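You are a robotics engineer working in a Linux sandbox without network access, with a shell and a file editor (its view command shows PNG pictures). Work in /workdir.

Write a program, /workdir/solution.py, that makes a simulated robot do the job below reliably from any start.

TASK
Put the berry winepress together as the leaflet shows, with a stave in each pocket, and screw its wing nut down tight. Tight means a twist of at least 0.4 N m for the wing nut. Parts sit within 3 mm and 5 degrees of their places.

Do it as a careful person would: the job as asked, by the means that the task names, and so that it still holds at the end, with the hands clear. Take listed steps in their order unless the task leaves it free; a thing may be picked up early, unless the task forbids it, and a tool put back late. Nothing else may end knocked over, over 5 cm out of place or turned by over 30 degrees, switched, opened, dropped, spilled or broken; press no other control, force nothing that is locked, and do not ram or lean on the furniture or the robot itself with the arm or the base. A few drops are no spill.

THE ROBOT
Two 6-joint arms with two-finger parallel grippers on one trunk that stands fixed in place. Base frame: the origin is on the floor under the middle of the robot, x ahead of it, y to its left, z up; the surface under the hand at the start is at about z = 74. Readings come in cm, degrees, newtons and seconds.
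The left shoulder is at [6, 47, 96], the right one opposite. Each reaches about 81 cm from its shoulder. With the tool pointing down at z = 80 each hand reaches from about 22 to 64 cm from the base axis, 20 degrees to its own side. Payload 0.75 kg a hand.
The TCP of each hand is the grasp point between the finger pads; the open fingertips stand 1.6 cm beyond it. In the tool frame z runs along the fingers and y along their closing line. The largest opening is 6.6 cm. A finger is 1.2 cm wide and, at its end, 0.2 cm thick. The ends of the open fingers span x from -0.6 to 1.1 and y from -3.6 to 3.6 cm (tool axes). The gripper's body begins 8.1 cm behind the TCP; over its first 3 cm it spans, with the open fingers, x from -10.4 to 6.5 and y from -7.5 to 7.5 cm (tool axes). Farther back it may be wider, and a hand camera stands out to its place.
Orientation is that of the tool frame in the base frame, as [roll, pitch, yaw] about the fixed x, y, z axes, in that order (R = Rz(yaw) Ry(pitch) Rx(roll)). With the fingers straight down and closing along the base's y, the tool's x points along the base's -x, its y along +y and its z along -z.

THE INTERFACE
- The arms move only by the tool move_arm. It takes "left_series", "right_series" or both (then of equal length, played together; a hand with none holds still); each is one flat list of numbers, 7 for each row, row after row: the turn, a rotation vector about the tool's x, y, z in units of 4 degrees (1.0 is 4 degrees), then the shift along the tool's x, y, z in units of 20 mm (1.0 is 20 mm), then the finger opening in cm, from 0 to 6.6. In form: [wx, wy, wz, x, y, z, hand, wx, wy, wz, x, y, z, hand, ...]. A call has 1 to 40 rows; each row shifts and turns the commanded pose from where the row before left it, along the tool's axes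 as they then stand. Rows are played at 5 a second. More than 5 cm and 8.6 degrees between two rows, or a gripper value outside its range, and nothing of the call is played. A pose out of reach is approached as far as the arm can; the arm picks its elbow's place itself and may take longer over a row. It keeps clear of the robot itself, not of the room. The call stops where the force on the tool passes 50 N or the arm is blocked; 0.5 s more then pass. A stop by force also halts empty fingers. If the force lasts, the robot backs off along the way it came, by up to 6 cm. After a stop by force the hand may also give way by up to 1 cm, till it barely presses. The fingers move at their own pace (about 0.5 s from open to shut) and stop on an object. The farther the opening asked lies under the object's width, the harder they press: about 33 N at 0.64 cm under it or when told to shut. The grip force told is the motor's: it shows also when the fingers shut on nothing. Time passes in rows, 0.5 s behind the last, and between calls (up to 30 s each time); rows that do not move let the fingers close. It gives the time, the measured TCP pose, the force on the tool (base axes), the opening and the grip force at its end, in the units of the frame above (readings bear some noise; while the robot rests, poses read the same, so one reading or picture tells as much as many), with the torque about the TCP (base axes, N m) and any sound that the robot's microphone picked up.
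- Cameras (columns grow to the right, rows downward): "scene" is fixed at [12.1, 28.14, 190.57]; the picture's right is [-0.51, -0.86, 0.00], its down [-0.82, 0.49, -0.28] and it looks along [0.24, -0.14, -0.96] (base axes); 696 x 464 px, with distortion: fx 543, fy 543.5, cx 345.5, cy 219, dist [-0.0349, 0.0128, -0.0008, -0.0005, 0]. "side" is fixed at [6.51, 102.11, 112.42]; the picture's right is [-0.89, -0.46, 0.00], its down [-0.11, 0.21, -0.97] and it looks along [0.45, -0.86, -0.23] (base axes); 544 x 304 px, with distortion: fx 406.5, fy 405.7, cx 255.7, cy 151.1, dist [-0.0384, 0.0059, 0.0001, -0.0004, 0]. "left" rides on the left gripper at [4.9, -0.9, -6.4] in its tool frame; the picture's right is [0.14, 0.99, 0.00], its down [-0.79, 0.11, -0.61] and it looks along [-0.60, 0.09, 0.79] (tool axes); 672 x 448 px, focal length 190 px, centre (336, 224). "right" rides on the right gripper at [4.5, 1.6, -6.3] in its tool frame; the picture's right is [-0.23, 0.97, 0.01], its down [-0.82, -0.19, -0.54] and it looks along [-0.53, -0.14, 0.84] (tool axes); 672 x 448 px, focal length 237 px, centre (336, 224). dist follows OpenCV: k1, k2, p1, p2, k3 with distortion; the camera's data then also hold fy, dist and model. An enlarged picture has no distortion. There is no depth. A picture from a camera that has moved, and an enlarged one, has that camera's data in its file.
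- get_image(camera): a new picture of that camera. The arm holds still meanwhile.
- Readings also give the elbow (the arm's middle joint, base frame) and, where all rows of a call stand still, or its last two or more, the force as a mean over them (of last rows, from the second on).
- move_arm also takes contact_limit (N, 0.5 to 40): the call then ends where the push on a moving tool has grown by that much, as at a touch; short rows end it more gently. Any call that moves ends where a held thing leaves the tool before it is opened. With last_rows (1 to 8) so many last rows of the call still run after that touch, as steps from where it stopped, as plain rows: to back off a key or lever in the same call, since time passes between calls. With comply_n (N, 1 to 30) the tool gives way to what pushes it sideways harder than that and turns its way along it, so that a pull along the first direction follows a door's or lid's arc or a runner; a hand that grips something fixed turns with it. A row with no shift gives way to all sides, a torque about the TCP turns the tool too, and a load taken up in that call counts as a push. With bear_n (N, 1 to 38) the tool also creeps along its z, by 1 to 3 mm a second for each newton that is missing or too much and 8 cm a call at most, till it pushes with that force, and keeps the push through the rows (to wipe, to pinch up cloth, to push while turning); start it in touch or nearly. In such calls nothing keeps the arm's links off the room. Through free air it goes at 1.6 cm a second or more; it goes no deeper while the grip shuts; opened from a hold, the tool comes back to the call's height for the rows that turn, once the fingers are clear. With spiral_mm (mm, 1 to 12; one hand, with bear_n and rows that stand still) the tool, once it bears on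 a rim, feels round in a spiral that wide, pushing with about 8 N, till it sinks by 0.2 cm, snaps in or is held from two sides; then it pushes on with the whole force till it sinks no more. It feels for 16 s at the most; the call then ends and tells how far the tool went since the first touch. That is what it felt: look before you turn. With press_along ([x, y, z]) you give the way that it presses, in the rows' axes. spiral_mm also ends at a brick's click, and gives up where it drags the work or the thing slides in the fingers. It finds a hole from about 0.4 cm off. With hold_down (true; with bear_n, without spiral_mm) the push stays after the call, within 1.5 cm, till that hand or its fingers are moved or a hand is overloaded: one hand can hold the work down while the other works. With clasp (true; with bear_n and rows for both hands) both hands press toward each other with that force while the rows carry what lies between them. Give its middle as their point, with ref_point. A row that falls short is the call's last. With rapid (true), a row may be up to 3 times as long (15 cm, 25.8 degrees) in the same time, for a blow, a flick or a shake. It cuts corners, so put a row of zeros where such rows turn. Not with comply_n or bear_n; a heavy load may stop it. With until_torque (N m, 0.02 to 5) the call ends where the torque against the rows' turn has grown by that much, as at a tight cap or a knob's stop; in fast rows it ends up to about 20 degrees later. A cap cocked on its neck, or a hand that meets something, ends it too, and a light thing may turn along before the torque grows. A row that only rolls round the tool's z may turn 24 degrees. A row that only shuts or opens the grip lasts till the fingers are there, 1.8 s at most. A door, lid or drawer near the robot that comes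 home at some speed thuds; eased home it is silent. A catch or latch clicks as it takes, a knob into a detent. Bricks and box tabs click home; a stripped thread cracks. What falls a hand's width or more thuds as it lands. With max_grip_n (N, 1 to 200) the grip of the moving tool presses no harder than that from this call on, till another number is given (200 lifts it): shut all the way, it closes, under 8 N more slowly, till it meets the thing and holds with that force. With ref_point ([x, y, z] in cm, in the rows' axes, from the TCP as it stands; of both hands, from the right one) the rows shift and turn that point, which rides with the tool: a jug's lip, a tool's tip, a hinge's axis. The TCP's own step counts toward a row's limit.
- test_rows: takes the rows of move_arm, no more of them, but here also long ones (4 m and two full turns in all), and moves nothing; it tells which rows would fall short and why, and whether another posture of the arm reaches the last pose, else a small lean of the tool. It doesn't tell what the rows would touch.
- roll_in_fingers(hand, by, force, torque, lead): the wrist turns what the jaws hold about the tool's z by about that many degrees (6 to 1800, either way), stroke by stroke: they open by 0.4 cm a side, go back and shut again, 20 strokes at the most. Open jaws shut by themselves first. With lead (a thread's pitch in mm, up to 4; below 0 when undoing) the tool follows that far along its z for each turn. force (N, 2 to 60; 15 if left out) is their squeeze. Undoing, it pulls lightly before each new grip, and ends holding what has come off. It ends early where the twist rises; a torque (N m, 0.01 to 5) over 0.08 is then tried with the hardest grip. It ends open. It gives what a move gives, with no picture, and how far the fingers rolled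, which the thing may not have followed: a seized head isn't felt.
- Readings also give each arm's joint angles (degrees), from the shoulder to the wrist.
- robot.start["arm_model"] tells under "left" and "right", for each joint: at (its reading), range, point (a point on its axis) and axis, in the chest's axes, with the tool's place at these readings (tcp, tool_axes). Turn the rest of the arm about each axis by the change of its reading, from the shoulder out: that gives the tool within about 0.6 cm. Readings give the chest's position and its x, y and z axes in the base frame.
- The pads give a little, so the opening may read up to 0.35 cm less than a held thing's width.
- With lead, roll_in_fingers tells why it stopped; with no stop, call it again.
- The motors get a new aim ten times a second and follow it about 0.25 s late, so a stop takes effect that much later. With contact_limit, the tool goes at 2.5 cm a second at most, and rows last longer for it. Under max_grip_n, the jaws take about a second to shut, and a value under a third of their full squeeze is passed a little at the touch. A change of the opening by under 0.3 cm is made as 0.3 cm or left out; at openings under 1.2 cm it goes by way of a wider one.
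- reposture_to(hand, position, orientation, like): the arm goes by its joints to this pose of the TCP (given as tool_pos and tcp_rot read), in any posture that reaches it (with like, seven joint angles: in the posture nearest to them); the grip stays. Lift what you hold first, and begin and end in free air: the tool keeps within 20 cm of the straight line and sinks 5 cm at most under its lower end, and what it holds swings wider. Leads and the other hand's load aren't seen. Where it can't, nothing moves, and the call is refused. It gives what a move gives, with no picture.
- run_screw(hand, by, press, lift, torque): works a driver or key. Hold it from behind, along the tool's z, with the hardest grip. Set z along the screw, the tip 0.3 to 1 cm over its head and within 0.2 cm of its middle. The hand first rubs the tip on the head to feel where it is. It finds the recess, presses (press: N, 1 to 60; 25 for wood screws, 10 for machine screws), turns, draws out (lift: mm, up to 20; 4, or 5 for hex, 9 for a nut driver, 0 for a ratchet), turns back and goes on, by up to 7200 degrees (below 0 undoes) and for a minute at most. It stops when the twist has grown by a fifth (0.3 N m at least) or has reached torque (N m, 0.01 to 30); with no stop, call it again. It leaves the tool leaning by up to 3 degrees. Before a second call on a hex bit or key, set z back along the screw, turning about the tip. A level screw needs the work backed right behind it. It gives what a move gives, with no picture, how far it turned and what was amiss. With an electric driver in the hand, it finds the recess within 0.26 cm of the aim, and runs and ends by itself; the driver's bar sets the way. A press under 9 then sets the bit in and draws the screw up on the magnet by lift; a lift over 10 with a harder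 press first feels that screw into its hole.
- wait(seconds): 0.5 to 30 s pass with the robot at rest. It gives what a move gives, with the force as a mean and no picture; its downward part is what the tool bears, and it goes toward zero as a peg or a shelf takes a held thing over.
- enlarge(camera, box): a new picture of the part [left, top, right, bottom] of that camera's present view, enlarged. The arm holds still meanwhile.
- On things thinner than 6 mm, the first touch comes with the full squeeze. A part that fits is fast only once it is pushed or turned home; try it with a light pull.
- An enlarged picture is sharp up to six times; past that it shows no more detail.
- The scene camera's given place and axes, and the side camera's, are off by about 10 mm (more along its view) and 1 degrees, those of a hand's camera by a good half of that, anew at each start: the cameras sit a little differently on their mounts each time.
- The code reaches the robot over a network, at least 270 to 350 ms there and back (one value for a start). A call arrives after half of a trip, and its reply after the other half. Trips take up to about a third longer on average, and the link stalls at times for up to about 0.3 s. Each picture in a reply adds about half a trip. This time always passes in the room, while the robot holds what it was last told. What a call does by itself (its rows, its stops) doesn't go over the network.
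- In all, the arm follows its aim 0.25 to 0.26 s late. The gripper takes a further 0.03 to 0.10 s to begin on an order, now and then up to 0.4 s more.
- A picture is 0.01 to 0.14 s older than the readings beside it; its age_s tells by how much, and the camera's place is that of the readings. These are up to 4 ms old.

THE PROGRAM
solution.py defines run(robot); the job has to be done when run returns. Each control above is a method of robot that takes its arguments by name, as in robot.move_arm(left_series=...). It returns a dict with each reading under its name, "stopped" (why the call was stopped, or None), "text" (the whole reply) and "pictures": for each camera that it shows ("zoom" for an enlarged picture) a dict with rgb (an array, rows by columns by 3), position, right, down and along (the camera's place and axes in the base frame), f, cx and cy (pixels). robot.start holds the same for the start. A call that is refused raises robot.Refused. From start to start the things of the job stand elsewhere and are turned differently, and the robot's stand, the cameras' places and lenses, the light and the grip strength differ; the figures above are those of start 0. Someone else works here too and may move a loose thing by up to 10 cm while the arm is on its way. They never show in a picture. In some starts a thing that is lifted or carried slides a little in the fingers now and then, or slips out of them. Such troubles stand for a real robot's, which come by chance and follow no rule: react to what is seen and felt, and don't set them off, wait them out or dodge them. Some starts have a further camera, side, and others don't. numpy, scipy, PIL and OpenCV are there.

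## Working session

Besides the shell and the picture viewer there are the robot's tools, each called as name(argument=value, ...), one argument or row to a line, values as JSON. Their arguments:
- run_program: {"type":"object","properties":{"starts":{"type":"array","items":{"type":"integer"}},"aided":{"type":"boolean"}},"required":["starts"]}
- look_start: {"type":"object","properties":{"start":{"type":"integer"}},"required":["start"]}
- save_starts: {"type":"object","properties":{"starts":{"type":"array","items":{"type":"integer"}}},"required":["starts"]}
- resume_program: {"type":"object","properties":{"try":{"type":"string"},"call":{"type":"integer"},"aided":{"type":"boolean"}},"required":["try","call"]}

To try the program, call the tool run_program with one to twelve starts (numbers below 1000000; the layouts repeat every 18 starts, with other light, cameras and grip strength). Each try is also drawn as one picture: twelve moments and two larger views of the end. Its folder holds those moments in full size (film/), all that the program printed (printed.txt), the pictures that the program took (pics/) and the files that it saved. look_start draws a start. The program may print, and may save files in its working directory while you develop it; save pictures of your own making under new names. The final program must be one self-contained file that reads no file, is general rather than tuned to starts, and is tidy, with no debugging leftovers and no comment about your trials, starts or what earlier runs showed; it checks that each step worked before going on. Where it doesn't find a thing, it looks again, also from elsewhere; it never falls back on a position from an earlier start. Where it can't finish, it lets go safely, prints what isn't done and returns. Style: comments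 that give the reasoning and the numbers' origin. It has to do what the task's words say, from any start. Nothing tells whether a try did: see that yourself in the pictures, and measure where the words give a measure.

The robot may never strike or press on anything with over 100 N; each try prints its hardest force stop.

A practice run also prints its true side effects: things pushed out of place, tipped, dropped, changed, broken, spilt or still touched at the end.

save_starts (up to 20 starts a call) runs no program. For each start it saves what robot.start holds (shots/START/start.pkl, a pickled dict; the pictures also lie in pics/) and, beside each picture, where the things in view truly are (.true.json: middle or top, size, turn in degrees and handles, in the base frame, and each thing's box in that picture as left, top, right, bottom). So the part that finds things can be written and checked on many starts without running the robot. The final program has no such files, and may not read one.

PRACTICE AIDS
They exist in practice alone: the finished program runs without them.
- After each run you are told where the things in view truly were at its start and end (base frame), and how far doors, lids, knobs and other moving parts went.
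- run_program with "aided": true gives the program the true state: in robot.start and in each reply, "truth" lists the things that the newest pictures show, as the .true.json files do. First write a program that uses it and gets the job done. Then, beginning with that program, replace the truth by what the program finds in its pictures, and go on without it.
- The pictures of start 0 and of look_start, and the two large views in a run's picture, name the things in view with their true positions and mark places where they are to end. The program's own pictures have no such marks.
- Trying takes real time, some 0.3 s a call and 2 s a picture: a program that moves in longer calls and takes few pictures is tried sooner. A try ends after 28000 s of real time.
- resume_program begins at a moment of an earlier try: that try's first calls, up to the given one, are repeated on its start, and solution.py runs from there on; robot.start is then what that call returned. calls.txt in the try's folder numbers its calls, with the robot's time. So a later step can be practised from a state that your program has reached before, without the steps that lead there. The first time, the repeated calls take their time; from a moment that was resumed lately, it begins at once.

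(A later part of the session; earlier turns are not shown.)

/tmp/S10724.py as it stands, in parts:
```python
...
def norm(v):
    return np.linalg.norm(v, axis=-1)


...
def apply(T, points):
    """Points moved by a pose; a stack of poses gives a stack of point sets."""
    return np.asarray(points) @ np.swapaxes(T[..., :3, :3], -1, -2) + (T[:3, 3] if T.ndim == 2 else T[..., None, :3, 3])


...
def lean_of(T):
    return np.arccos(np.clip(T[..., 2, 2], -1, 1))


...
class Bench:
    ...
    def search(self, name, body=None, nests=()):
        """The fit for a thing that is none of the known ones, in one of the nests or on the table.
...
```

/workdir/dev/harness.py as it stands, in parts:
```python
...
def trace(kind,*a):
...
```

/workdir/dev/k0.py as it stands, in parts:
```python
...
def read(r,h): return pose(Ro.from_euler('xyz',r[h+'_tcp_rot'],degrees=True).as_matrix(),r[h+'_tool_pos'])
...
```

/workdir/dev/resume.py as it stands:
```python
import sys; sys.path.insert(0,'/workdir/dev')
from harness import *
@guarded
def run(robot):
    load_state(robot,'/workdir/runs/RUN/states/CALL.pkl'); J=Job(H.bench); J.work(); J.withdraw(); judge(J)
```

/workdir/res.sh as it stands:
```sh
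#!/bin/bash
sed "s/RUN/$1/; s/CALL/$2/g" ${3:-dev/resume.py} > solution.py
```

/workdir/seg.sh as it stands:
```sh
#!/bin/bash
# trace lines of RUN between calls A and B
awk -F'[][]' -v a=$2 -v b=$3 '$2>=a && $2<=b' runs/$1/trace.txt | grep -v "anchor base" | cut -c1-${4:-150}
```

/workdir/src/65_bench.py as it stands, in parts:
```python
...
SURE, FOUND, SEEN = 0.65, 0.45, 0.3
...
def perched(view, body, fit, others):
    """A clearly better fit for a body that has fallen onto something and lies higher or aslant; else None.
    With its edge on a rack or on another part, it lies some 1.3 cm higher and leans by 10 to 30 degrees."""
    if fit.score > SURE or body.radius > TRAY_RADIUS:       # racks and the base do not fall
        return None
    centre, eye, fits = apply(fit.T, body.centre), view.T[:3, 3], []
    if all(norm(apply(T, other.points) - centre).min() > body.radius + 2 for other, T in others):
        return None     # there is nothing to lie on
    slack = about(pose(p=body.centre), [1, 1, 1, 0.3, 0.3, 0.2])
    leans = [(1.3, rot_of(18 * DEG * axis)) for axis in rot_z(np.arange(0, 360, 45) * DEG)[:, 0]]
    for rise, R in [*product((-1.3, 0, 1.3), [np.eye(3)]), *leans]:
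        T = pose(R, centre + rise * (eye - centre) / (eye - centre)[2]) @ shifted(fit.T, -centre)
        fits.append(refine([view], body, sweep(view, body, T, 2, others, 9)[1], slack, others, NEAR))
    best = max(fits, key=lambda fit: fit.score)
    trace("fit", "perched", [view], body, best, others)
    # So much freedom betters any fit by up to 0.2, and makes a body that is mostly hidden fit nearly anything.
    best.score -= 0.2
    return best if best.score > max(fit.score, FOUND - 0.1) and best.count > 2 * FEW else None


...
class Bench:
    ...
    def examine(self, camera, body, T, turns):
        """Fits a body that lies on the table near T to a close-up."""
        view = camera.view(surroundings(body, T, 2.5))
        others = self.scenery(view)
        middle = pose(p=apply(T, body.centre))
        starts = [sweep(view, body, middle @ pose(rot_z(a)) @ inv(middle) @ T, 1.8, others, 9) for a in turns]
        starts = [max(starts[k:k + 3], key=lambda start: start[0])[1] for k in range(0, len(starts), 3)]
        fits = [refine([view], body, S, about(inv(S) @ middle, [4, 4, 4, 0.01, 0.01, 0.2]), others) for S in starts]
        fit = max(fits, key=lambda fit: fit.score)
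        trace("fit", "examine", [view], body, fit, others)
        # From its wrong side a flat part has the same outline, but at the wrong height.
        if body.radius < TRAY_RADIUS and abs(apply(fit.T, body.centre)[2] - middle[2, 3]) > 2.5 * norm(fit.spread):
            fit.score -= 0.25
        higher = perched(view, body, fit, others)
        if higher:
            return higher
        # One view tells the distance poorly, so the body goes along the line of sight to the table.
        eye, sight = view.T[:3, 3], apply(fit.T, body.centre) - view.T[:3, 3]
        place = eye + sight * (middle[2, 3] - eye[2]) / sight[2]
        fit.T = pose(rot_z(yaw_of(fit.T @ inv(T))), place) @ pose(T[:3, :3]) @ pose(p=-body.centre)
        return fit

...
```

run_program(
  starts=[108,110,112,114,116,118],
  aided=true,
)

```text
start 108: the program ran to its end; ended at 2091 s after 982 calls; force stops 0; side effects: none; picture: runs/072_start108/film.png
truly, at the start (base frame, cm): stave middle [46.3, 46.4, 78.7], turned 70.0 degrees; stave middle [44.9, 42.7, 78.7], turned 70.0 degrees; stave middle [43.6, 39.0, 78.7], turned 70.0 degrees; stave middle [42.2, 35.3, 78.7], turned 70.0 degrees; stave middle [40.9, 31.6, 78.7], turned 70.0 degrees; stave middle [34.2, -1.2, 78.7], turned 95.0 degrees; stave middle [34.6, -5.2, 78.7], turned 95.0 degrees; stave middle [35.0, -9.1, 78.7], turned 95.0 degrees; stave middle [35.3, -13.0, 78.7], turned -85.0 degrees; stave middle [35.7, -17.0, 78.7], turned 95.0 degrees; drain disc middle [57.1, 51.7, 74.9], turned -55.0 degrees; pressing plate middle [50.0, -14.0, 75.8], turned 139.0 degrees; spacer block middle [43.1, -32.9, 75.3], turned -158.0 degrees; thrust collar middle [58.9, -18.6, 74.6], turned -49.0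 degrees; hoop middle [35.9, 15.3, 75.8], turned -161.0 degrees; wing nut middle [56.7, -29.6, 75.7], turned 54.0 degrees
truly, at the end (base frame, cm): stave middle [57.7, 13.2, 81.3], turned 146.0 degrees; stave middle [51.9, 13.1, 81.3], turned -142.0 degrees; stave middle [52.2, 5.1, 81.3], turned 146.0 degrees; stave middle [55.1, 4.3, 81.3], turned 2.0 degrees; stave middle [59.6, 10.9, 81.3], turned -69.0 degrees; stave middle [59.7, 7.9, 81.3], turned 74.0 degrees; stave middle [50.3, 7.5, 81.3], turned 110.0 degrees; stave middle [54.7, 14.2, 81.3], turned -178.0 degrees; stave middle [50.2, 10.6, 81.3], turned -106.0 degrees; stave middle [58.0, 5.3, 81.3], turned 38.0 degrees; drain disc middle [54.9, 9.3, 80.4], turned 121.0 degrees; pressing plate middle [54.8, 9.3, 83.1], turned 31.0 degrees; spacer block middle [54.9, 9.3, 86.1], turned -21.0 degrees; thrust collar middle [55.0, 9.3, 88.0], turned 100.0 degrees; hoop middle [54.9, 9.2, 85.8], turned -88.0 degrees; wing nut middle [54.9, 9.2, 90.3], turned 10.0 degrees

start 110: the program ran to its end; ended at 2119 s after 1013 calls; force stops 0; side effects: none; picture: runs/072_start110/film.png
truly, at the start (base frame, cm): stave middle [45.8, 37.9, 78.2], turned -100.0 degrees; stave middle [45.1, 34.0, 78.2], turned 81.0 degrees; stave middle [44.5, 30.1, 78.2], turned 81.0 degrees; stave middle [43.9, 26.1, 78.2], turned 81.0 degrees; stave middle [43.3, 22.2, 78.2], turned 81.0 degrees; stave middle [42.7, -22.7, 78.2], turned 68.0 degrees; stave middle [41.2, -26.4, 78.2], turned 68.0 degrees; stave middle [39.7, -30.1, 78.2], turned 68.0 degrees; stave middle [38.2, -33.8, 78.2], turned -115.0 degrees; stave middle [36.7, -37.5, 78.2], turned 68.0 degrees; drain disc middle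 [64.4, 45.5, 74.3], turned 25.0 degrees; pressing plate middle [52.8, -23.8, 75.2], turned 138.0 degrees; spacer block middle [28.4, -32.5, 74.7], turned -117.0 degrees; thrust collar middle [59.4, -35.5, 74.0], turned -16.0 degrees; hoop middle [58.2, 15.0, 75.2], turned -157.0 degrees; wing nut middle [35.8, -6.6, 75.1], turned 80.0 degrees
truly, at the end (base frame, cm): stave middle [57.3, -0.3, 80.8], turned 133.0 degrees; stave middle [50.0, -7.1, 80.8], turned 134.0 degrees; stave middle [54.6, 1.2, 80.8], turned -11.0 degrees; stave middle [48.7, -4.3, 80.8], turned 97.0 degrees; stave middle [58.6, -3.1, 80.8], turned 97.0 degrees; stave middle [55.7, -8.2, 80.8], turned -155.0 degrees; stave middle [49.3, -1.3, 80.8], turned -120.0 degrees; stave middle [52.7, -8.6, 80.8], turned 169.0 degrees; stave middle [58.0, -6.1, 80.8], turned 61.0 degrees; stave middle [51.6, 0.8, 80.8], turned -155.0 degrees; drain disc middle [53.7, -3.7, 79.9], turned -128.0 degrees; pressing plate middle [53.6, -3.6, 82.6], turned 96.0 degrees; spacer block middle [53.6, -3.8, 85.7], turned 7.0 degrees; thrust collar middle [53.7, -3.7, 87.6], turned 78.0 degrees; hoop middle [53.6, -3.7, 85.3], turned -101.0 degrees; wing nut middle [53.6, -3.7, 89.9], turned 119.0 degrees

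start 112: the program ran to its end; ended at 1953 s after 949 calls; force stops 0; side effects: none; picture: runs/072_start112/film.png
truly, at the start (base frame, cm): stave middle [30.1, 42.7, 78.1], turned 103.0 degrees; stave middle [31.0, 38.9, 78.1], turned 103.0 degrees; stave middle [31.9, 35.0, 78.1], turned 103.0 degrees; stave middle [32.9, 31.1, 78.1], turned 103.0 degrees; stave middle [33.8, 27.3, 78.1], turned 103.0 degrees; stave middle [36.9, -13.7, 78.1], turned 91.0 degrees; stave middle [36.9, -17.6, 78.1], turned 90.0 degrees; stave middle [36.9, -21.6, 78.1], turned 90.0 degrees; stave middle [36.9, -25.6, 78.1], turned 90.0 degrees; stave middle [36.9, -29.5, 78.1], turned 90.0 degrees; drain disc middle [31.9, 9.2, 74.3], turned -63.0 degrees; pressing plate middle [64.3, -16.2, 75.2], turned -30.0 degrees; spacer block middle [65.5, -40.2, 74.7], turned 15.0 degrees; thrust collar middle [46.1, -19.0, 74.0], turned 34.0 degrees; hoop middle [50.4, 32.4, 75.2], turned -151.0 degrees; wing nut middle [60.8, -30.1, 75.1], turned 105.0 degrees
truly, at the end (base frame, cm): stave middle [48.6, 1.4, 80.8], turned -24.0 degrees; stave middle [54.9, 8.3, 80.7], turned -60.0 degrees; stave middle [49.6, 10.7, 80.7], turned 12.0 degrees; stave middle [52.7, 10.4, 80.7], turned -24.0 degrees; stave middle [46.4, 3.4, 80.7], turned -60.0 degrees; stave middle [55.6, 5.4, 80.7], turned 84.0 degrees; stave middle [54.4, 2.5, 80.7], turned 48.0 degrees; stave middle [51.7, 1.0, 80.7], turned -168.0 degrees; stave middle [47.0, 9.2, 80.7], turned -132.0 degrees; stave middle [45.7, 6.3, 80.7], turned -96.0 degrees; drain disc middle [50.6, 5.9, 79.8], turned 7.0 degrees; pressing plate middle [50.6, 5.9, 82.5], turned 23.0 degrees; spacer block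 middle [50.7, 5.8, 85.6], turned 11.0 degrees; thrust collar middle [50.7, 5.8, 87.5], turned -34.0 degrees; hoop middle [50.8, 5.8, 85.3], turned 101.0 degrees; wing nut middle [50.6, 5.9, 89.8], turned 138.0 degrees

start 114: the program ran to its end; ended at 1779 s after 853 calls; force stops 0; side effects: none; picture: runs/072_start114/film.png
truly, at the start (base frame, cm): stave middle [25.8, 46.9, 77.8], turned 105.0 degrees; stave middle [26.8, 43.1, 77.8], turned -74.0 degrees; stave middle [27.8, 39.3, 77.8], turned 105.0 degrees; stave middle [28.8, 35.5, 77.8], turned 103.0 degrees; stave middle [29.8, 31.7, 77.8], turned 101.0 degrees; stave middle [37.8, -0.8, 77.8], turned 45.0 degrees; stave middle [35.0, -3.6, 77.8], turned 45.0 degrees; stave middle [32.2, -6.4, 77.8], turned 45.0 degrees; stave middle [29.5, -9.2, 77.8], turned 45.0 degrees; stave middle [26.7, -12.0, 77.8], turned 42.0 degrees; drain disc middle [40.9, 57.3, 74.0], turned -84.0 degrees; pressing plate middle [57.6, -7.4, 74.9], turned 170.0 degrees; spacer block middle [29.1, -29.1, 74.4], turned -80.0 degrees; thrust collar middle [41.4, 4.3, 73.7], turned 166.0 degrees; hoop middle [46.8, 26.4, 74.9], turned 142.0 degrees; wing nut middle [56.8, 7.5, 74.8], turned -8.0 degrees
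truly, at the end (base frame, cm): stave middle [45.8, 10.8, 80.4], turned 34.0 degrees; stave middle [47.5, 13.3, 80.4], turned 70.0 degrees; stave middle [40.2, 19.0, 80.4], turned 35.0 degrees; stave middle [38.4, 16.6, 80.4], turned 71.0 degrees; stave middle [43.1, 19.8, 80.4], turned -1.0 degrees; stave middle [38.3, 13.5, 80.4], turned 106.0 degrees; stave middle [42.9, 10.0, 80.4], turned 178.0 degrees; stave middle [47.7, 16.3, 80.4], turned 107.0 degrees; stave middle [40.0, 11.0, 80.4], turned 142.0 degrees; stave middle [46.1, 18.8, 80.4], turned -37.0 degrees; drain disc middle [43.0, 15.0, 79.5], turned 1.0 degrees; pressing plate middle [43.0, 14.9, 82.2], turned 109.0 degrees; spacer block middle [43.0, 14.8, 85.2], turned -170.0 degrees; thrust collar middle [43.1, 14.8, 87.1], turned 134.0 degrees; hoop middle [43.0, 14.9, 84.9], turned -92.0 degrees; wing nut middle [43.0, 14.9, 89.4], turned -49.0 degrees

start 116: the program ran to its end; ended at 564 s after 205 calls; force stops 0; side effects: none; picture: runs/072_start116/film.png
truly, at the start (base frame, cm): stave middle [38.8, 39.3, 78.7], turned 80.0 degrees; stave middle [38.1, 35.3, 78.7], turned -98.0 degrees; stave middle [37.5, 31.3, 78.7], turned 80.0 degrees; stave middle [36.8, 27.3, 78.7], turned 80.0 degrees; stave middle [36.1, 23.3, 78.7], turned 80.0 degrees; stave middle [34.1, -1.4, 78.7], turned -128.0 degrees; stave middle [31.4, -4.4, 78.7], turned 49.0 degrees; stave middle [28.7, -7.5, 78.7], turned 49.0 degrees; stave middle [26.0, -10.5, 78.7], turned 49.0 degrees; stave middle [23.3, -13.6, 78.7], turned -128.0 degrees; drain disc middle [52.5, 41.5, 74.7], turned 3.0 degrees; pressing plate middle [35.0, 13.1, 75.6], turned 89.0 degrees; spacer block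 middle [69.1, -22.9, 75.1], turned 39.0 degrees; thrust collar middle [25.5, -37.2, 74.4], turned 147.0 degrees; hoop middle [56.3, 24.1, 75.6], turned 154.0 degrees; wing nut middle [39.9, -49.1, 75.5], turned 135.0 degrees
truly, at the end (base frame, cm): stave middle [38.8, 39.3, 78.7], turned 80.0 degrees; stave middle [38.1, 35.3, 78.7], turned -98.0 degrees; stave middle [37.5, 31.3, 78.7], turned 80.0 degrees; stave middle [36.8, 27.3, 78.7], turned 80.0 degrees; stave middle [36.1, 23.3, 78.7], turned 80.0 degrees; stave middle [34.1, -1.4, 78.7], turned -128.0 degrees; stave middle [31.4, -4.4, 78.7], turned 49.0 degrees; stave middle [28.7, -7.5, 78.7], turned 49.0 degrees; stave middle [26.0, -10.5, 78.7], turned 49.0 degrees; stave middle [23.3, -13.6, 78.7], turned -128.0 degrees; drain disc middle [48.3, 41.7, 74.7], turned -172.0 degrees; pressing plate middle [35.0, 13.1, 75.6], turned 89.0 degrees; spacer block middle [69.1, -22.9, 75.1], turned 39.0 degrees; thrust collar middle [25.5, -37.2, 74.4], turned 147.0 degrees; hoop middle [56.3, 24.1, 75.6], turned 154.0 degrees; wing nut middle [39.9, -49.1, 75.5], turned 135.0 degrees

start 118: the program ran to its end; ended at 1982 s after 921 calls; force stops 0; side effects: none; picture: runs/072_start118/film.png
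truly, at the start (base frame, cm): stave middle [37.7, 29.5, 79.5], turned 84.0 degrees; stave middle [37.3, 25.7, 79.5], turned 84.0 degrees; stave middle [37.0, 21.9, 79.5], turned 84.0 degrees; stave middle [36.6, 18.1, 79.5], turned 84.0 degrees; stave middle [36.2, 14.3, 79.5], turned 84.0 degrees; stave middle [37.0, -11.9, 79.5], turned 77.0 degrees; stave middle [36.1, -15.6, 79.5], turned 77.0 degrees; stave middle [35.3, -19.3, 79.5], turned 77.0 degrees; stave middle [34.4, -23.0, 79.5], turned 77.0 degrees; stave middle [33.6, -26.7, 79.5], turned 77.0 degrees; drain disc middle [66.0, -15.6, 75.8], turned -133.0 degrees; pressing plate middle [38.3, -1.5, 76.7], turned -6.0 degrees; spacer block middle [57.7, 33.5, 76.2], turned 100.0 degrees; thrust collar middle [59.6, -32.5, 75.5], turned 14.0 degrees; hoop middle [54.4, 15.1, 76.7], turned 150.0 degrees; wing nut middle [39.2, -42.5, 76.6], turned -179.0 degrees
truly, at the end (base frame, cm): stave middle [50.7, -2.9, 82.0], turned 100.0 degrees; stave middle [58.7, 1.4, 82.0], turned 136.0 degrees; stave middle [56.1, 2.7, 82.0], turned -8.0 degrees; stave middle [52.2, -5.4, 82.0], turned 136.0 degrees; stave middle [59.6, -4.1, 82.0], turned 65.0 degrees; stave middle [60.1, -1.2, 82.0], turned 100.0 degrees; stave middle [54.7, -6.6, 82.0], turned -8.0 degrees; stave middle [51.1, 0.0, 82.0], turned -116.0 degrees; stave middle [53.1, 2.2, 82.0], turned -152.0 degrees; stave middle [57.6, -6.2, 82.0], turned -152.0 degrees; drain disc middle [55.4, -2.1, 81.2], turned 36.0 degrees; pressing plate middle [55.4, -2.1, 83.7], turned 53.0 degrees; spacer block middle [55.4, -2.0, 86.7], turned 1.0 degrees; thrust collar middle [55.4, -2.0, 88.5], turned -10.0 degrees; hoop middle [55.4, -1.9, 86.4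], turned 82.0 degrees; wing nut middle [55.4, -2.0, 90.6], turned -69.0 degrees
```

```bash
cd /workdir && cp dev/final_062.py solution.py; for d in runs/072*; do echo "== $d"; grep -E "INJECT|TROUBLE|!!|PRESS (drain|press)|END|Error" $d/trace.txt | cut -c1-140 | head -14; done
```

```text
== runs/072_start108
[86] PRESS drain disc -12.1 left (0, 33, 1, 2.6, 0) [ 3.8  42.38 -3.96]
[102] !! move_arm ['heard: thud'] [[-8.8, 4.5, 7.1], [0.4, -1.1, 6.2]]
[107] INJECT drain disc h 14.8 lean 140 [([45.0, -8.2, 74.9], 0)]
[524] PRESS pressing plate -13.4 right (0, 41, 1, 3.6, 0) [ -5.75 -23.01  -4.03]
[531] PRESS pressing plate -13.2 right (0, 41, 1, 3.6, 0) [ -4.57 -24.91  -3.98]
[550] INJECT pressing plate h 12.0 lean 141 [([36.3, -34.4, 75.8], 0)]
[700] !! move_arm ['stopped in row 1 (left hand): the held thing left the tool; the commanded pose is now the measured one'] [[5.5, -4.2, -0
[700] TROUBLE stopped in row 1 (left hand): the held thing left the tool
[982] END t 2090.4 [] 16 [-0.06  0.45 -0.13] []
== runs/072_start110
[85] PRESS drain disc -11.7 left (0, 33, 1, 2.6, 0) [ 0.95 50.32 -4.01]
[106] INJECT drain disc h 12.4 lean 135 [([49.8, 43.8, 75.5], 17)]
[510] TROUBLE the hoop was no longer in its place
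[632] PRESS pressing plate -13.6 right (0, 41, 1, 3.6, 0) [  3.09 -19.87  -4.08]
[653] INJECT pressing plate h 12.0 lean 142 [([52.8, -23.8, 75.2], 0)]
[662] PRESS pressing plate 0.7 right (180, 33, 0, 1.4, 0) [  1.48 -37.97  -3.87]
[1013] END t 2118.9 [] 16 [ 0.43  0.35 -0.14] []
== runs/072_start112
[78] PRESS drain disc -12.2 left (0, 33, 1, 2.6, 0) [-17.63   7.18  -3.99]
[90] !! move_arm ['stopped in row 4 (left hand): the held thing left the tool; the commanded pose is now the measured one'] [[-4.9, 4.6, -0.
[90] TROUBLE stopped in row 4 (left hand): the held thing left the tool
[483] TROUBLE the hoop was no longer in its place
[515] PRESS pressing plate -12.4 right (0, 41, 1, 3.6, 0) [  8.82 -24.48  -4.06]
[541] INJECT pressing plate h 11.4 lean 136 [([43.8, -21.5, 75.9], 12)]
[949] END t 1952.0 [] 16 [ 0.03  0.24 -0.14] ['hoop 0.21 1']
== runs/072_start114
[88] PRESS drain disc -12.3 left (0, 33, 1, 2.6, 0) [-3.25 42.3  -3.95]
[106] !! move_arm ['heard: thud'] [[-7.4, -2.6, 6.8], [-0.1, 2.2, 3.2]]
[111] INJECT drain disc h 13.4 lean 140 [([45.8, 36.6, 74.0], 0)]
[487] PRESS pressing plate -12.6 right (0, 41, 1, 3.5, 0) [ 15.12 -21.75  -4.01]
[510] INJECT pressing plate h 10.2 lean 136 [([31.5, -17.7, 74.9], 0)]
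[528] !! move_arm ['stopped in row 5 (left hand): the held thing left the tool; the commanded pose is now the measured one'] [[-10.5, 22.1, 
[528] TROUBLE stopped in row 5 (left hand): the held thing left the tool
[853] END t 1777.9 [] 16 [-0.08 -0.63 -0.12] []
== runs/072_start116
[92] PRESS drain disc -12.2 left (0, 33, 1, 2.6, 0) [-4.22 41.64 -4.11]
[113] INJECT drain disc h 12.4 lean 135 [([48.3, 41.7, 74.7], 180)]
[128] TROUBLE the fingers missed the drain disc
[139] TROUBLE the fingers missed the drain disc
[148] TROUBLE the fingers missed the drain disc
[158] TROUBLE the fingers missed the drain disc
[168] TROUBLE the fingers missed the drain disc
[178] TROUBLE the fingers missed the drain disc
[188] TROUBLE the fingers missed the drain disc
[198] TROUBLE the fingers missed the drain disc
[205] END t 563.5 ['drain disc', 'stave', 'hoop', 'pressing plate', 'spacer block', 'thrust collar', 'wing nut'] 16 0.0 ['stave 34.63 0', 's
== runs/072_start118
[80] PRESS drain disc -10.3 right (0, 33, 1, 2.5, 0) [ 12.35 -12.01  -3.77]
[106] INJECT drain disc h 12.7 lean 138 [([43.6, -12.8, 75.8], 0)]
[532] PRESS pressing plate -13.5 right (0, 41, 1, 3.4, 0) [-17.03  -1.78  -3.83]
[548] INJECT pressing plate h 10.9 lean 138 [([42.4, -16.5, 76.7], 0)]
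[563] !! move_arm ['stopped in row 7 (right hand): the held thing left the tool; the commanded pose is now the measured one'] [[-2.1, -0.4, 
[563] TROUBLE stopped in row 7 (right hand): the held thing left the tool
[921] END t 1981.0 [] 16 [ 0.3  -0.17 -0.13] []
```

```bash
cd /workdir; ./seg.sh 072_start116 113 140 | head -30; grep calibrated runs/072_start116/trace.txt; echo; ./seg.sh 072_start110 653 720 | grep -E "0\.[4-9][0-9] [0-9]+ \[|PRESS|TROUBLE|PLAN|gripped|tumbled|sits" | head -20; grep calibrated runs/072_start110/trace.txt
```

```text
[113] INJECT drain disc h 12.4 lean 135 [([48.3, 41.7, 74.7], 180)]
[113] state saved at t 358.6
[115]   fit 48 examine drain disc 0.27 216 [47.9   1.23 80.94] yaw -13.0 lean 0.0 sd [0.08 0.23 1.33]
[115]   fit 49 perched drain disc 0.33 212 [47.73  1.31 82.23] yaw -12.4 lean 11.2 sd [0.07 0.08 0.73]
[116]   fit 50 examine drain disc 0.70 237 [48.53 42.43 75.44] yaw -0.0 lean 0.0 sd [0.05 0.07 0.3 ]
[116]   fit 51 perched drain disc 0.99 178 [48.39 42.67 74.17] yaw -0.0 lean 11.8 sd [0.05 0.05 0.5 ]
[116] PLAN drain disc 0 1.5 left (0, 33, 0, 2.6, 0) 
[122]   fit 53 take drain disc 0.20 217 [48.17 42.44 74.17] yaw -105.1 lean 11.8 sd [0.06 0.05 0.09]
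[122]   fit 54 perched drain disc 0.56 210 [48.41 42.46 75.44] yaw -105.1 lean 0.6 sd [0.05 0.04 0.06]
[122]   moved by [ 0.   -0.11  1.28  0.13 -0.15 -0.  ]
[122] state saved at t 383.3
[122] PLAN drain disc 0 1.6 left (0, 33, 0, 2.6, 0) 
[124]   fit 55 take drain disc 0.55 197 [48.43 42.45 75.45] yaw -105.0 lean 0.6 sd [0.04 0.04 0.05]
[124]   fit 56 perched drain disc 0.55 196 [48.43 42.45 75.45] yaw -105.0 lean 0.5 sd [0.05 0.04 0.06]
[124]   moved by [0.   0.03 0.   0.   0.   0.  ]
[127]    settle 2 [-0.    0.03  0.16] [0.06 0.01 0.02]
[127]   gripped 0.0 2.64 [ 0.22  0.04 -0.04]
[128] TROUBLE the fingers missed the drain disc
[131] state saved at t 400.4
[131] PLAN drain disc 0 1.8 left (0, 41, 0, 2.6, 0) 
[131]   travel left crowding 0.1 (2, 42)
[134]   fit 57 take drain disc 0.53 176 [48.44 42.47 75.42] yaw 89.9 lean 0.6 sd [0.05 0.04 0.04]
[134]   fit 58 perched drain disc 0.54 176 [48.44 42.47 75.4 ] yaw 89.9 lean 0.4 sd [0.05 0.04 0.06]
[134]   moved by [ 0.02 -0.   -0.02 -0.   -0.   -0.  ]
[138]    settle 2 [-0.01  0.04  0.01] [ 0.02 -0.01  0.05]
[138]   gripped 0.0 2.64 [ 0.09 -0.01  0.03]
[139] TROUBLE the fingers missed the drain disc
[59] calibrated [47.42  0.75 73.9 ] yaw -13.0 scale 1.0157 left 0.66 n 24

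[655]   fit 178 examine pressing plate 0.41 174 [52.58 -3.   80.14] yaw -11.4 lean 0.0 sd [0.37 0.38 0.99]
[655]   fit 179 perched pressing plate 0.47 140 [52.95 -3.58 78.78] yaw -11.4 lean 4.6 sd [0.27 0.27 0.84]
[656]   fit 180 examine pressing plate 0.71 303 [ 46.84 -44.76  75.98] yaw -0.0 lean 0.1 sd [0.09 0.31 0.39]
[661]   fit 186 perched pressing plate 0.70 303 [ 46.8  -44.6   76.19] yaw 0.0 lean 0.1 sd [0.1  0.34 0.42]
[662]   fit 187 examine pressing plate 0.90 240 [ 46.83 -44.73  77.46] yaw -127.9 lean 179.9 sd [0.24 0.21 0.4 ]
[662] PRESS pressing plate 0.7 right (180, 33, 0, 1.4, 0) [  1.48 -37.97  -3.87]
[668]   fit 189 take pressing plate 0.86 190 [ 46.9  -45.    77.05] yaw -57.2 lean 180.0 sd [0.05 0.04 0.05]
[674]   gripped 1.32 1.4 [-0.04 -2.7   1.78]
[678]   fit 190 look pressing plate 0.54 393 [ 47.09 -47.25  80.08] yaw -30.5 lean 145.3 sd [0.07 0.1  0.03]
[681]   fit 191 look pressing plate 0.45 299 [ 46.86 -40.04  80.17] yaw 164.8 lean 34.5 sd [0.09 0.13 0.05]
[684]   fit 192 look pressing plate 0.46 299 [ 46.76 -40.09  79.81] yaw 165.1 lean 35.2 sd [0.09 0.13 0.05]
[688]   fit 193 look pressing plate 0.51 270 [ 46.84 -40.09  76.52] yaw 165.5 lean 35.3 sd [0.11 0.15 0.05]
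[695]   fit 194 look pressing plate 0.41 254 [ 47.2  -40.18  76.09] yaw 165.4 lean 32.7 sd [0.12 0.16 0.05]
[703]   fit 195 examine pressing plate 0.40 181 [52.59 -3.01 80.11] yaw -11.4 lean 0.0 sd [0.43 0.45 1.15]
[703]   fit 196 perched pressing plate 0.48 163 [52.59 -3.04 80.04] yaw -11.4 lean 1.7 sd [0.3  0.3  0.83]
[704]   fit 197 examine pressing plate 0.91 302 [ 47.56 -41.96  73.75] yaw 0.0 lean 0.1 sd [0.08 0.27 0.36]
[704] PLAN pressing plate 0 1.9 right (0, 33, 0, 3.6, 0) 
[710]   fit 199 take pressing plate 0.85 223 [ 47.6  -42.05  73.52] yaw -90.0 lean 0.0 sd [0.05 0.04 0.05]
[714]   gripped 3.48 3.59 [0.08 0.08 0.02]
[720]   fit 200 look pressing plate 0.75 507 [53.27 -3.68 92.07] yaw 63.8 lean 0.9 sd [0.04 0.04 0.03]
[61] calibrated [53.17 -4.05 73.55] yaw -11.4 scale 0.9973 left 0.75 n 24
```

```bash
cd /workdir && python - <<'EOF'
p='src/65_bench.py'; t=open(p).read()
t=t.replace("""    best.score -= 0.2
""","""    best.score = min(best.score - 0.2, SURE)
""")
open(p,'w').write(t)
EOF
./res.sh 072_start116 113
```

```text
(no output)
```

resume_program(
  try="072_start116",
  call=113,
  aided=true,
)

```text
start 116: the program ran to its end; ended at 2008 s after 825 calls; force stops 0; side effects: none; picture: runs/073_start116/film.png
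truly, at the start (base frame, cm): stave middle [38.8, 39.3, 78.7], turned 80.0 degrees; stave middle [38.1, 35.3, 78.7], turned -98.0 degrees; stave middle [37.5, 31.3, 78.7], turned 80.0 degrees; stave middle [36.8, 27.3, 78.7], turned 80.0 degrees; stave middle [36.1, 23.3, 78.7], turned 80.0 degrees; stave middle [34.1, -1.4, 78.7], turned -128.0 degrees; stave middle [31.4, -4.4, 78.7], turned 49.0 degrees; stave middle [28.7, -7.5, 78.7], turned 49.0 degrees; stave middle [26.0, -10.5, 78.7], turned 49.0 degrees; stave middle [23.3, -13.6, 78.7], turned -128.0 degrees; drain disc middle [52.5, 41.5, 74.7], turned 3.0 degrees; pressing plate middle [35.0, 13.1, 75.6], turned 89.0 degrees; spacer block middle [69.1, -22.9, 75.1], turned 39.0 degrees; thrust collar middle [25.5, -37.2, 74.4], turned 147.0 degrees; hoop middle [56.3, 24.1, 75.6], turned 154.0 degrees; wing nut middle [39.9, -49.1, 75.5], turned 135.0 degrees
truly, at the end (base frame, cm): stave middle [51.8, 0.4, 81.3], turned 94.0 degrees; stave middle [44.9, 4.6, 81.3], turned -158.0 degrees; stave middle [50.6, 3.3, 81.3], turned -49.0 degrees; stave middle [41.7, -0.4, 81.3], turned -86.0 degrees; stave middle [47.8, 4.9, 81.3], turned -14.0 degrees; stave middle [51.0, -2.6, 81.3], turned -122.0 degrees; stave middle [48.7, -4.6, 81.3], turned 22.0 degrees; stave middle [42.4, 2.7, 81.3], turned 58.0 degrees; stave middle [45.5, -4.9, 81.3], turned 166.0 degrees; stave middle [42.9, -3.3, 81.3], turned 130.0 degrees; drain disc middle [46.8, 0.0, 80.4], turned -9.0 degrees; pressing plate middle [46.7, -0.1, 83.1], turned 16.0 degrees; spacer block middle [46.8, 0.1, 86.3], turned 116.0 degrees; thrust collar middle [46.8, 0.1, 88.2], turned 44.0 degrees; hoop middle [46.8, -0.1, 86.0], turned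 76.0 degrees; wing nut middle [46.7, 0.0, 90.6], turned 30.0 degrees
```

```bash
cd /workdir && cp dev/final_062.py solution.py; ./seg.sh 073_start116 113 260 | grep -E "0\.[5-9][0-9] [0-9]+ \[|PRESS|TROUBLE|PLAN|gripped|tumbled|sits" | grep -v stave | head -20; grep -E "TROUBLE|END" runs/073_start116/trace.txt | head
```

```text
[117]   fit 3 examine drain disc 0.70 237 [48.53 42.43 75.44] yaw 0.0 lean 0.0 sd [0.05 0.07 0.3 ]
[117]   fit 4 perched drain disc 0.99 178 [48.39 42.67 74.14] yaw 0.0 lean 11.8 sd [0.05 0.05 0.51]
[123]   fit 13 examine drain disc 0.93 206 [48.53 42.42 75.74] yaw 151.4 lean 180.0 sd [0.07 0.04 0.3 ]
[123] PRESS drain disc 2.1 left (0, 24, 0, 0.3, 0) [-9.16 44.13 -2.18]
[129]   fit 15 take drain disc 0.73 168 [48.43 42.49 75.71] yaw 59.5 lean 180.0 sd [0.04 0.05 0.05]
[135]   gripped 0.25 0.27 [-0.11 -2.06  0.77]
[139]   fit 16 look drain disc 0.78 297 [48.37 40.79 78.5 ] yaw 22.1 lean 145.0 sd [0.04 0.06 0.04]
[147]   fit 18 look drain disc 0.61 255 [45.39 18.71 76.88] yaw -29.9 lean 35.0 sd [0.06 0.11 0.03]
[159]   fit 22 examine drain disc 0.92 228 [45.7  18.89 73.47] yaw -0.0 lean 0.0 sd [0.05 0.04 0.29]
[159] PLAN drain disc 0 1.7 left (0, 33, 0, 2.6, 0) 
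[165]   fit 24 take drain disc 0.79 197 [45.71 18.94 73.89] yaw 45.0 lean 0.0 sd [0.04 0.04 0.04]
[169]   gripped 2.53 2.64 [ 0.04 -0.07  0.03]
[174]   fit 25 look drain disc 0.53 406 [47.63  0.54 92.64] yaw -72.9 lean 0.8 sd [0.04 0.03 0.03]
[178]   fit 26 look drain disc 0.62 403 [47.49  0.81 91.35] yaw -73.0 lean 0.5 sd [0.04 0.04 0.03]
[188]   fit 27 look drain disc 0.68 363 [47.44  0.69 79.72] yaw -73.0 lean 0.5 sd [0.04 0.03 0.03]
[194]   fit 28 look drain disc 0.69 386 [47.46  0.71 79.61] yaw -73.0 lean 0.6 sd [0.04 0.03 0.04]
[194]   sits [ 0.05  0.03  0.01  0.6   0.12 -0.  ]
[201]   fit 30 take ? 0.61 202 [29.46 -6.94 73.92] yaw 49.3 lean 0.0 sd [0.06 0.06 0.07]
[207]   gripped 0.8 0.91 [-0.09  0.    0.05]
[226]   sits [ 0.03  0.03  0.01 -0.23 -0.21  0.26]
[938] END t 2007.7 [] 16 [-0.62 -0.75 -0.11] []
```

```bash
cd /workdir; python - <<'EOF'
import re,glob,numpy as np
rows=[]
for f in glob.glob('runs/05[68]_*/trace.txt')+glob.glob('runs/06[16]_*/trace.txt')+glob.glob('runs/072_*/trace.txt'):
    table=None
    for l in open(f):
        if 'calibrated' in l: table=float(re.findall(r'\[([^\]]*)\]',l)[1].split()[2])
        if 'state saved' in l: break
        m=re.search(r'examine (.*?) ([01]\.\d\d) (\d+) \[(.*?)\] yaw .* lean (\S+) sd \[(.*?)\]',l)
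        if m and table and float(m[2])>0.55 and m[1]!='?' and float(m[5])<5 and int(m[3])>60:
            z=float(m[4].split()[2]); sd=np.linalg.norm([float(x) for x in m[6].split()])
            rows.append((abs(z-table)/sd,m[1],m[2],round(z-table,2),round(sd,2),f[5:17]))
rows.sort(reverse=True); print(len(rows)); [print(r) for r in rows[:8]]
EOF
cat build.py; python build.py; wc solution.py; python -m pyflakes solution.py 2>&1 | head; grep -n -i -E "trace|trial|start [0-9]|earlier|run [0-9]|debug" solution.py | head
```

```text
324
(np.float64(3.5579967199732625), 'drain disc', '0.82', -0.96, np.float64(0.27), '058_start124')
(np.float64(2.9999999999999845), 'drain disc', '0.81', -0.99, np.float64(0.33), '066_start142')
(np.float64(2.632801847769866), 'drain disc', '0.88', -0.74, np.float64(0.28), '058_start131')
(np.float64(2.370374873896876), 'drain disc', '0.81', -0.76, np.float64(0.32), '061_start142')
(np.float64(2.355002046692717), 'drain disc', '0.85', -0.78, np.float64(0.33), '058_start120')
(np.float64(2.2558823629794937), 'hoop', '0.91', -0.54, np.float64(0.24), '058_start121')
(np.float64(2.030877524449312), 'pressing plate', '0.92', 0.62, np.float64(0.31), '058_start130')
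(np.float64(1.9787630748506504), 'drain disc', '0.83', -0.73, np.float64(0.37), '061_start136')
import glob,re
def build(pattern='/workdir/src/[0-9]*.py'):
    return '\n\n'.join(open(f).read() for f in sorted(glob.glob(pattern)))
def final():
    return re.sub(r'(?m)^ *trace\(.*\n','',build())
if __name__=='__main__':
    s=final(); compile(s,'solution.py','exec'); assert 'trace' not in s
    open('/workdir/solution.py','w').write(s); print(len(s.split('\n')),'lines; long:',[i+1 for i,l in enumerate(s.split('\n')) if len(l)>120])
2081 lines; long: []
  2080  13785 105487 solution.py
python3.13: No module named pyflakes
```

```bash
cd /workdir && python - <<'EOF'
p='src/65_bench.py'; t=open(p).read()
old=t[t.index("        # From its wrong side a flat part"):t.index("        if higher:")]
new='''        # Taken the wrong way up, a flat part has the same outline, but is found too far along its own axis.
        if body.radius < TRAY_RADIUS and (apply(fit.T, body.centre) - middle[:3, 3])[2] * T[2, 2] > 3 * norm(fit.spread):
            fit.score -= 0.25
        higher = perched(view, body, fit, others)
'''
new='''        # Taken the wrong way up, a flat part has the same outline, but seems shifted along its axis.
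        shift = (apply(fit.T, body.centre)[2] - middle[2, 3]) * T[2, 2]
        if body.radius < TRAY_RADIUS and shift > 3 * norm(fit.spread):
            fit.score -= 0.25
        higher = lean_of(T) < 100 * DEG and perched(view, body, fit, others)
'''
t=t.replace(old,new)
t=t.replace("""    # So much freedom betters any fit by up to 0.2, and makes a body that is mostly hidden fit nearly anything.
""","""    # So much freedom betters any fit by up to 0.2, and makes a body that is mostly hidden fit nearly
    # anything.  So it is never taken as sure.
""")
open(p,'w').write(t)
EOF
python build.py; cat src/20_solids.py src/40_vision.py src/50_kinematics.py | grep -E '^\s*#|"""' | head -90; python - <<'EOF'
import ast,re,collections
s=open('/workdir/solution.py').read(); t=ast.parse(s)
names=[n.name for n in ast.walk(t) if isinstance(n,(ast.FunctionDef,ast.ClassDef))]+[x.id for n in t.body if isinstance(n,ast.Assign) for tt in n.targets for x in ast.walk(tt) if isinstance(x,ast.Name)]+[a.asname or a.name for n in t.body if isinstance(n,(ast.Import,ast.ImportFrom)) for a in n.names]
print('unused:',[n for n in names if len(re.findall(r'\b'+re.escape(n)+r'\b',s))<2])
print(re.findall(r'open\(|pickle|truth|imwrite',s))
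EOF
```

```text
2083 lines; long: []
# --------------------------------------------------------------------------
# Solids: enough of a ray caster to tell which edges of a part a camera sees,
# and which colours lie on their two sides.
# --------------------------------------------------------------------------
    """A convex solid, given by its corners."""
        """Distance (in ray lengths), normal and colour where each ray enters."""
    """A solid of revolution about z.  Its profile is a list of (radius, height,
    the outside."""
        """The circles, and the two outlines of each outer wall as seen from the eye."""
        """Distance (in ray lengths), normal and colour where each ray enters."""
        # A face is the cone n_r * r + n_z * z = c; squared, that is a quadratic in t.
    """A rigid thing made of solids."""
    """Points about spacing cm apart on the faces of a convex solid."""
    """Distance (in ray lengths) and colour of what rays meet among (body, pose)
    level one's brightness; a ray that meets nothing ends on the table."""
# --------------------------------------------------------------------------
# Vision: a body's pose is fitted so that its edges meet those of a picture.
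# --------------------------------------------------------------------------
# Brightness, red against green, and yellow against blue.  The hues count more
# than brightness because shadows change only the latter.
    """Colours in percent on a log scale, where a step is the same in any light."""
    """A picture without distortion, the pose of the camera that took it and, for
    a hand camera, the arm's joint angles."""
    """The edge points of a body that a view should show: place on the body,
    pixel, normal in the picture, and the step in colour along that normal."""
        """How well changes in colour (points by candidates by 3) match the expected
        since the exposure is not known."""
        """Distance in pixels along each normal to the best edge within reach, and its worth."""
    """A fitted pose T.  score is the share of the expected edges that were found,
    body's axes."""
        """How many more edge points were found than the fifth that a wrong fit may find."""
    """Gauss-Newton fit of a body's pose, from wide to narrow edge search.  slack
    the 0.04 cm that a calibrated camera's place still errs."""
            # Neighbouring points err alike, so a point counts as if it erred by the whole reach.
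    """The best of a grid of shifts of up to span cm across the line of sight,
    as (worth, shifted pose)."""
    """The slack of a body that may move by slack in the frame F (given in the body's frame)."""
# --------------------------------------------------------------------------
# Kinematics.  The lengths and ranges are those of robot.start["arm_model"];
# the angles are counted about z, y, y, z, y, z from an upright arm.
# --------------------------------------------------------------------------
# The postures that are used.  They leave room for the lead that the soft joints
# need, and keep off the straight elbow and wrist, where a pose no longer tells
# the joints' angles.
    """The pose of the link behind each joint, and last the TCP's, from the shoulder."""
    """The joint angles for a TCP pose given from the shoulder, with the elbow up.
    Out of reach, the elbow comes out straight."""
    """How far a posture lies inside the postures that are used; below 0 outside."""
    """The lever about each joint of an upward force at a point of the tool frame."""
    """How far the commanded angles must lie from q for the joints to come to rest
    readings in free air, those of the give (degrees per N m) to pushes."""
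unused: ['__len__']
[]
```

```bash
cd /workdir && cp solution.py dev/built_074.py; ls runs/062_start144
```

```text
calls.txt
film
film.png
pics
printed.txt
solution.py
```

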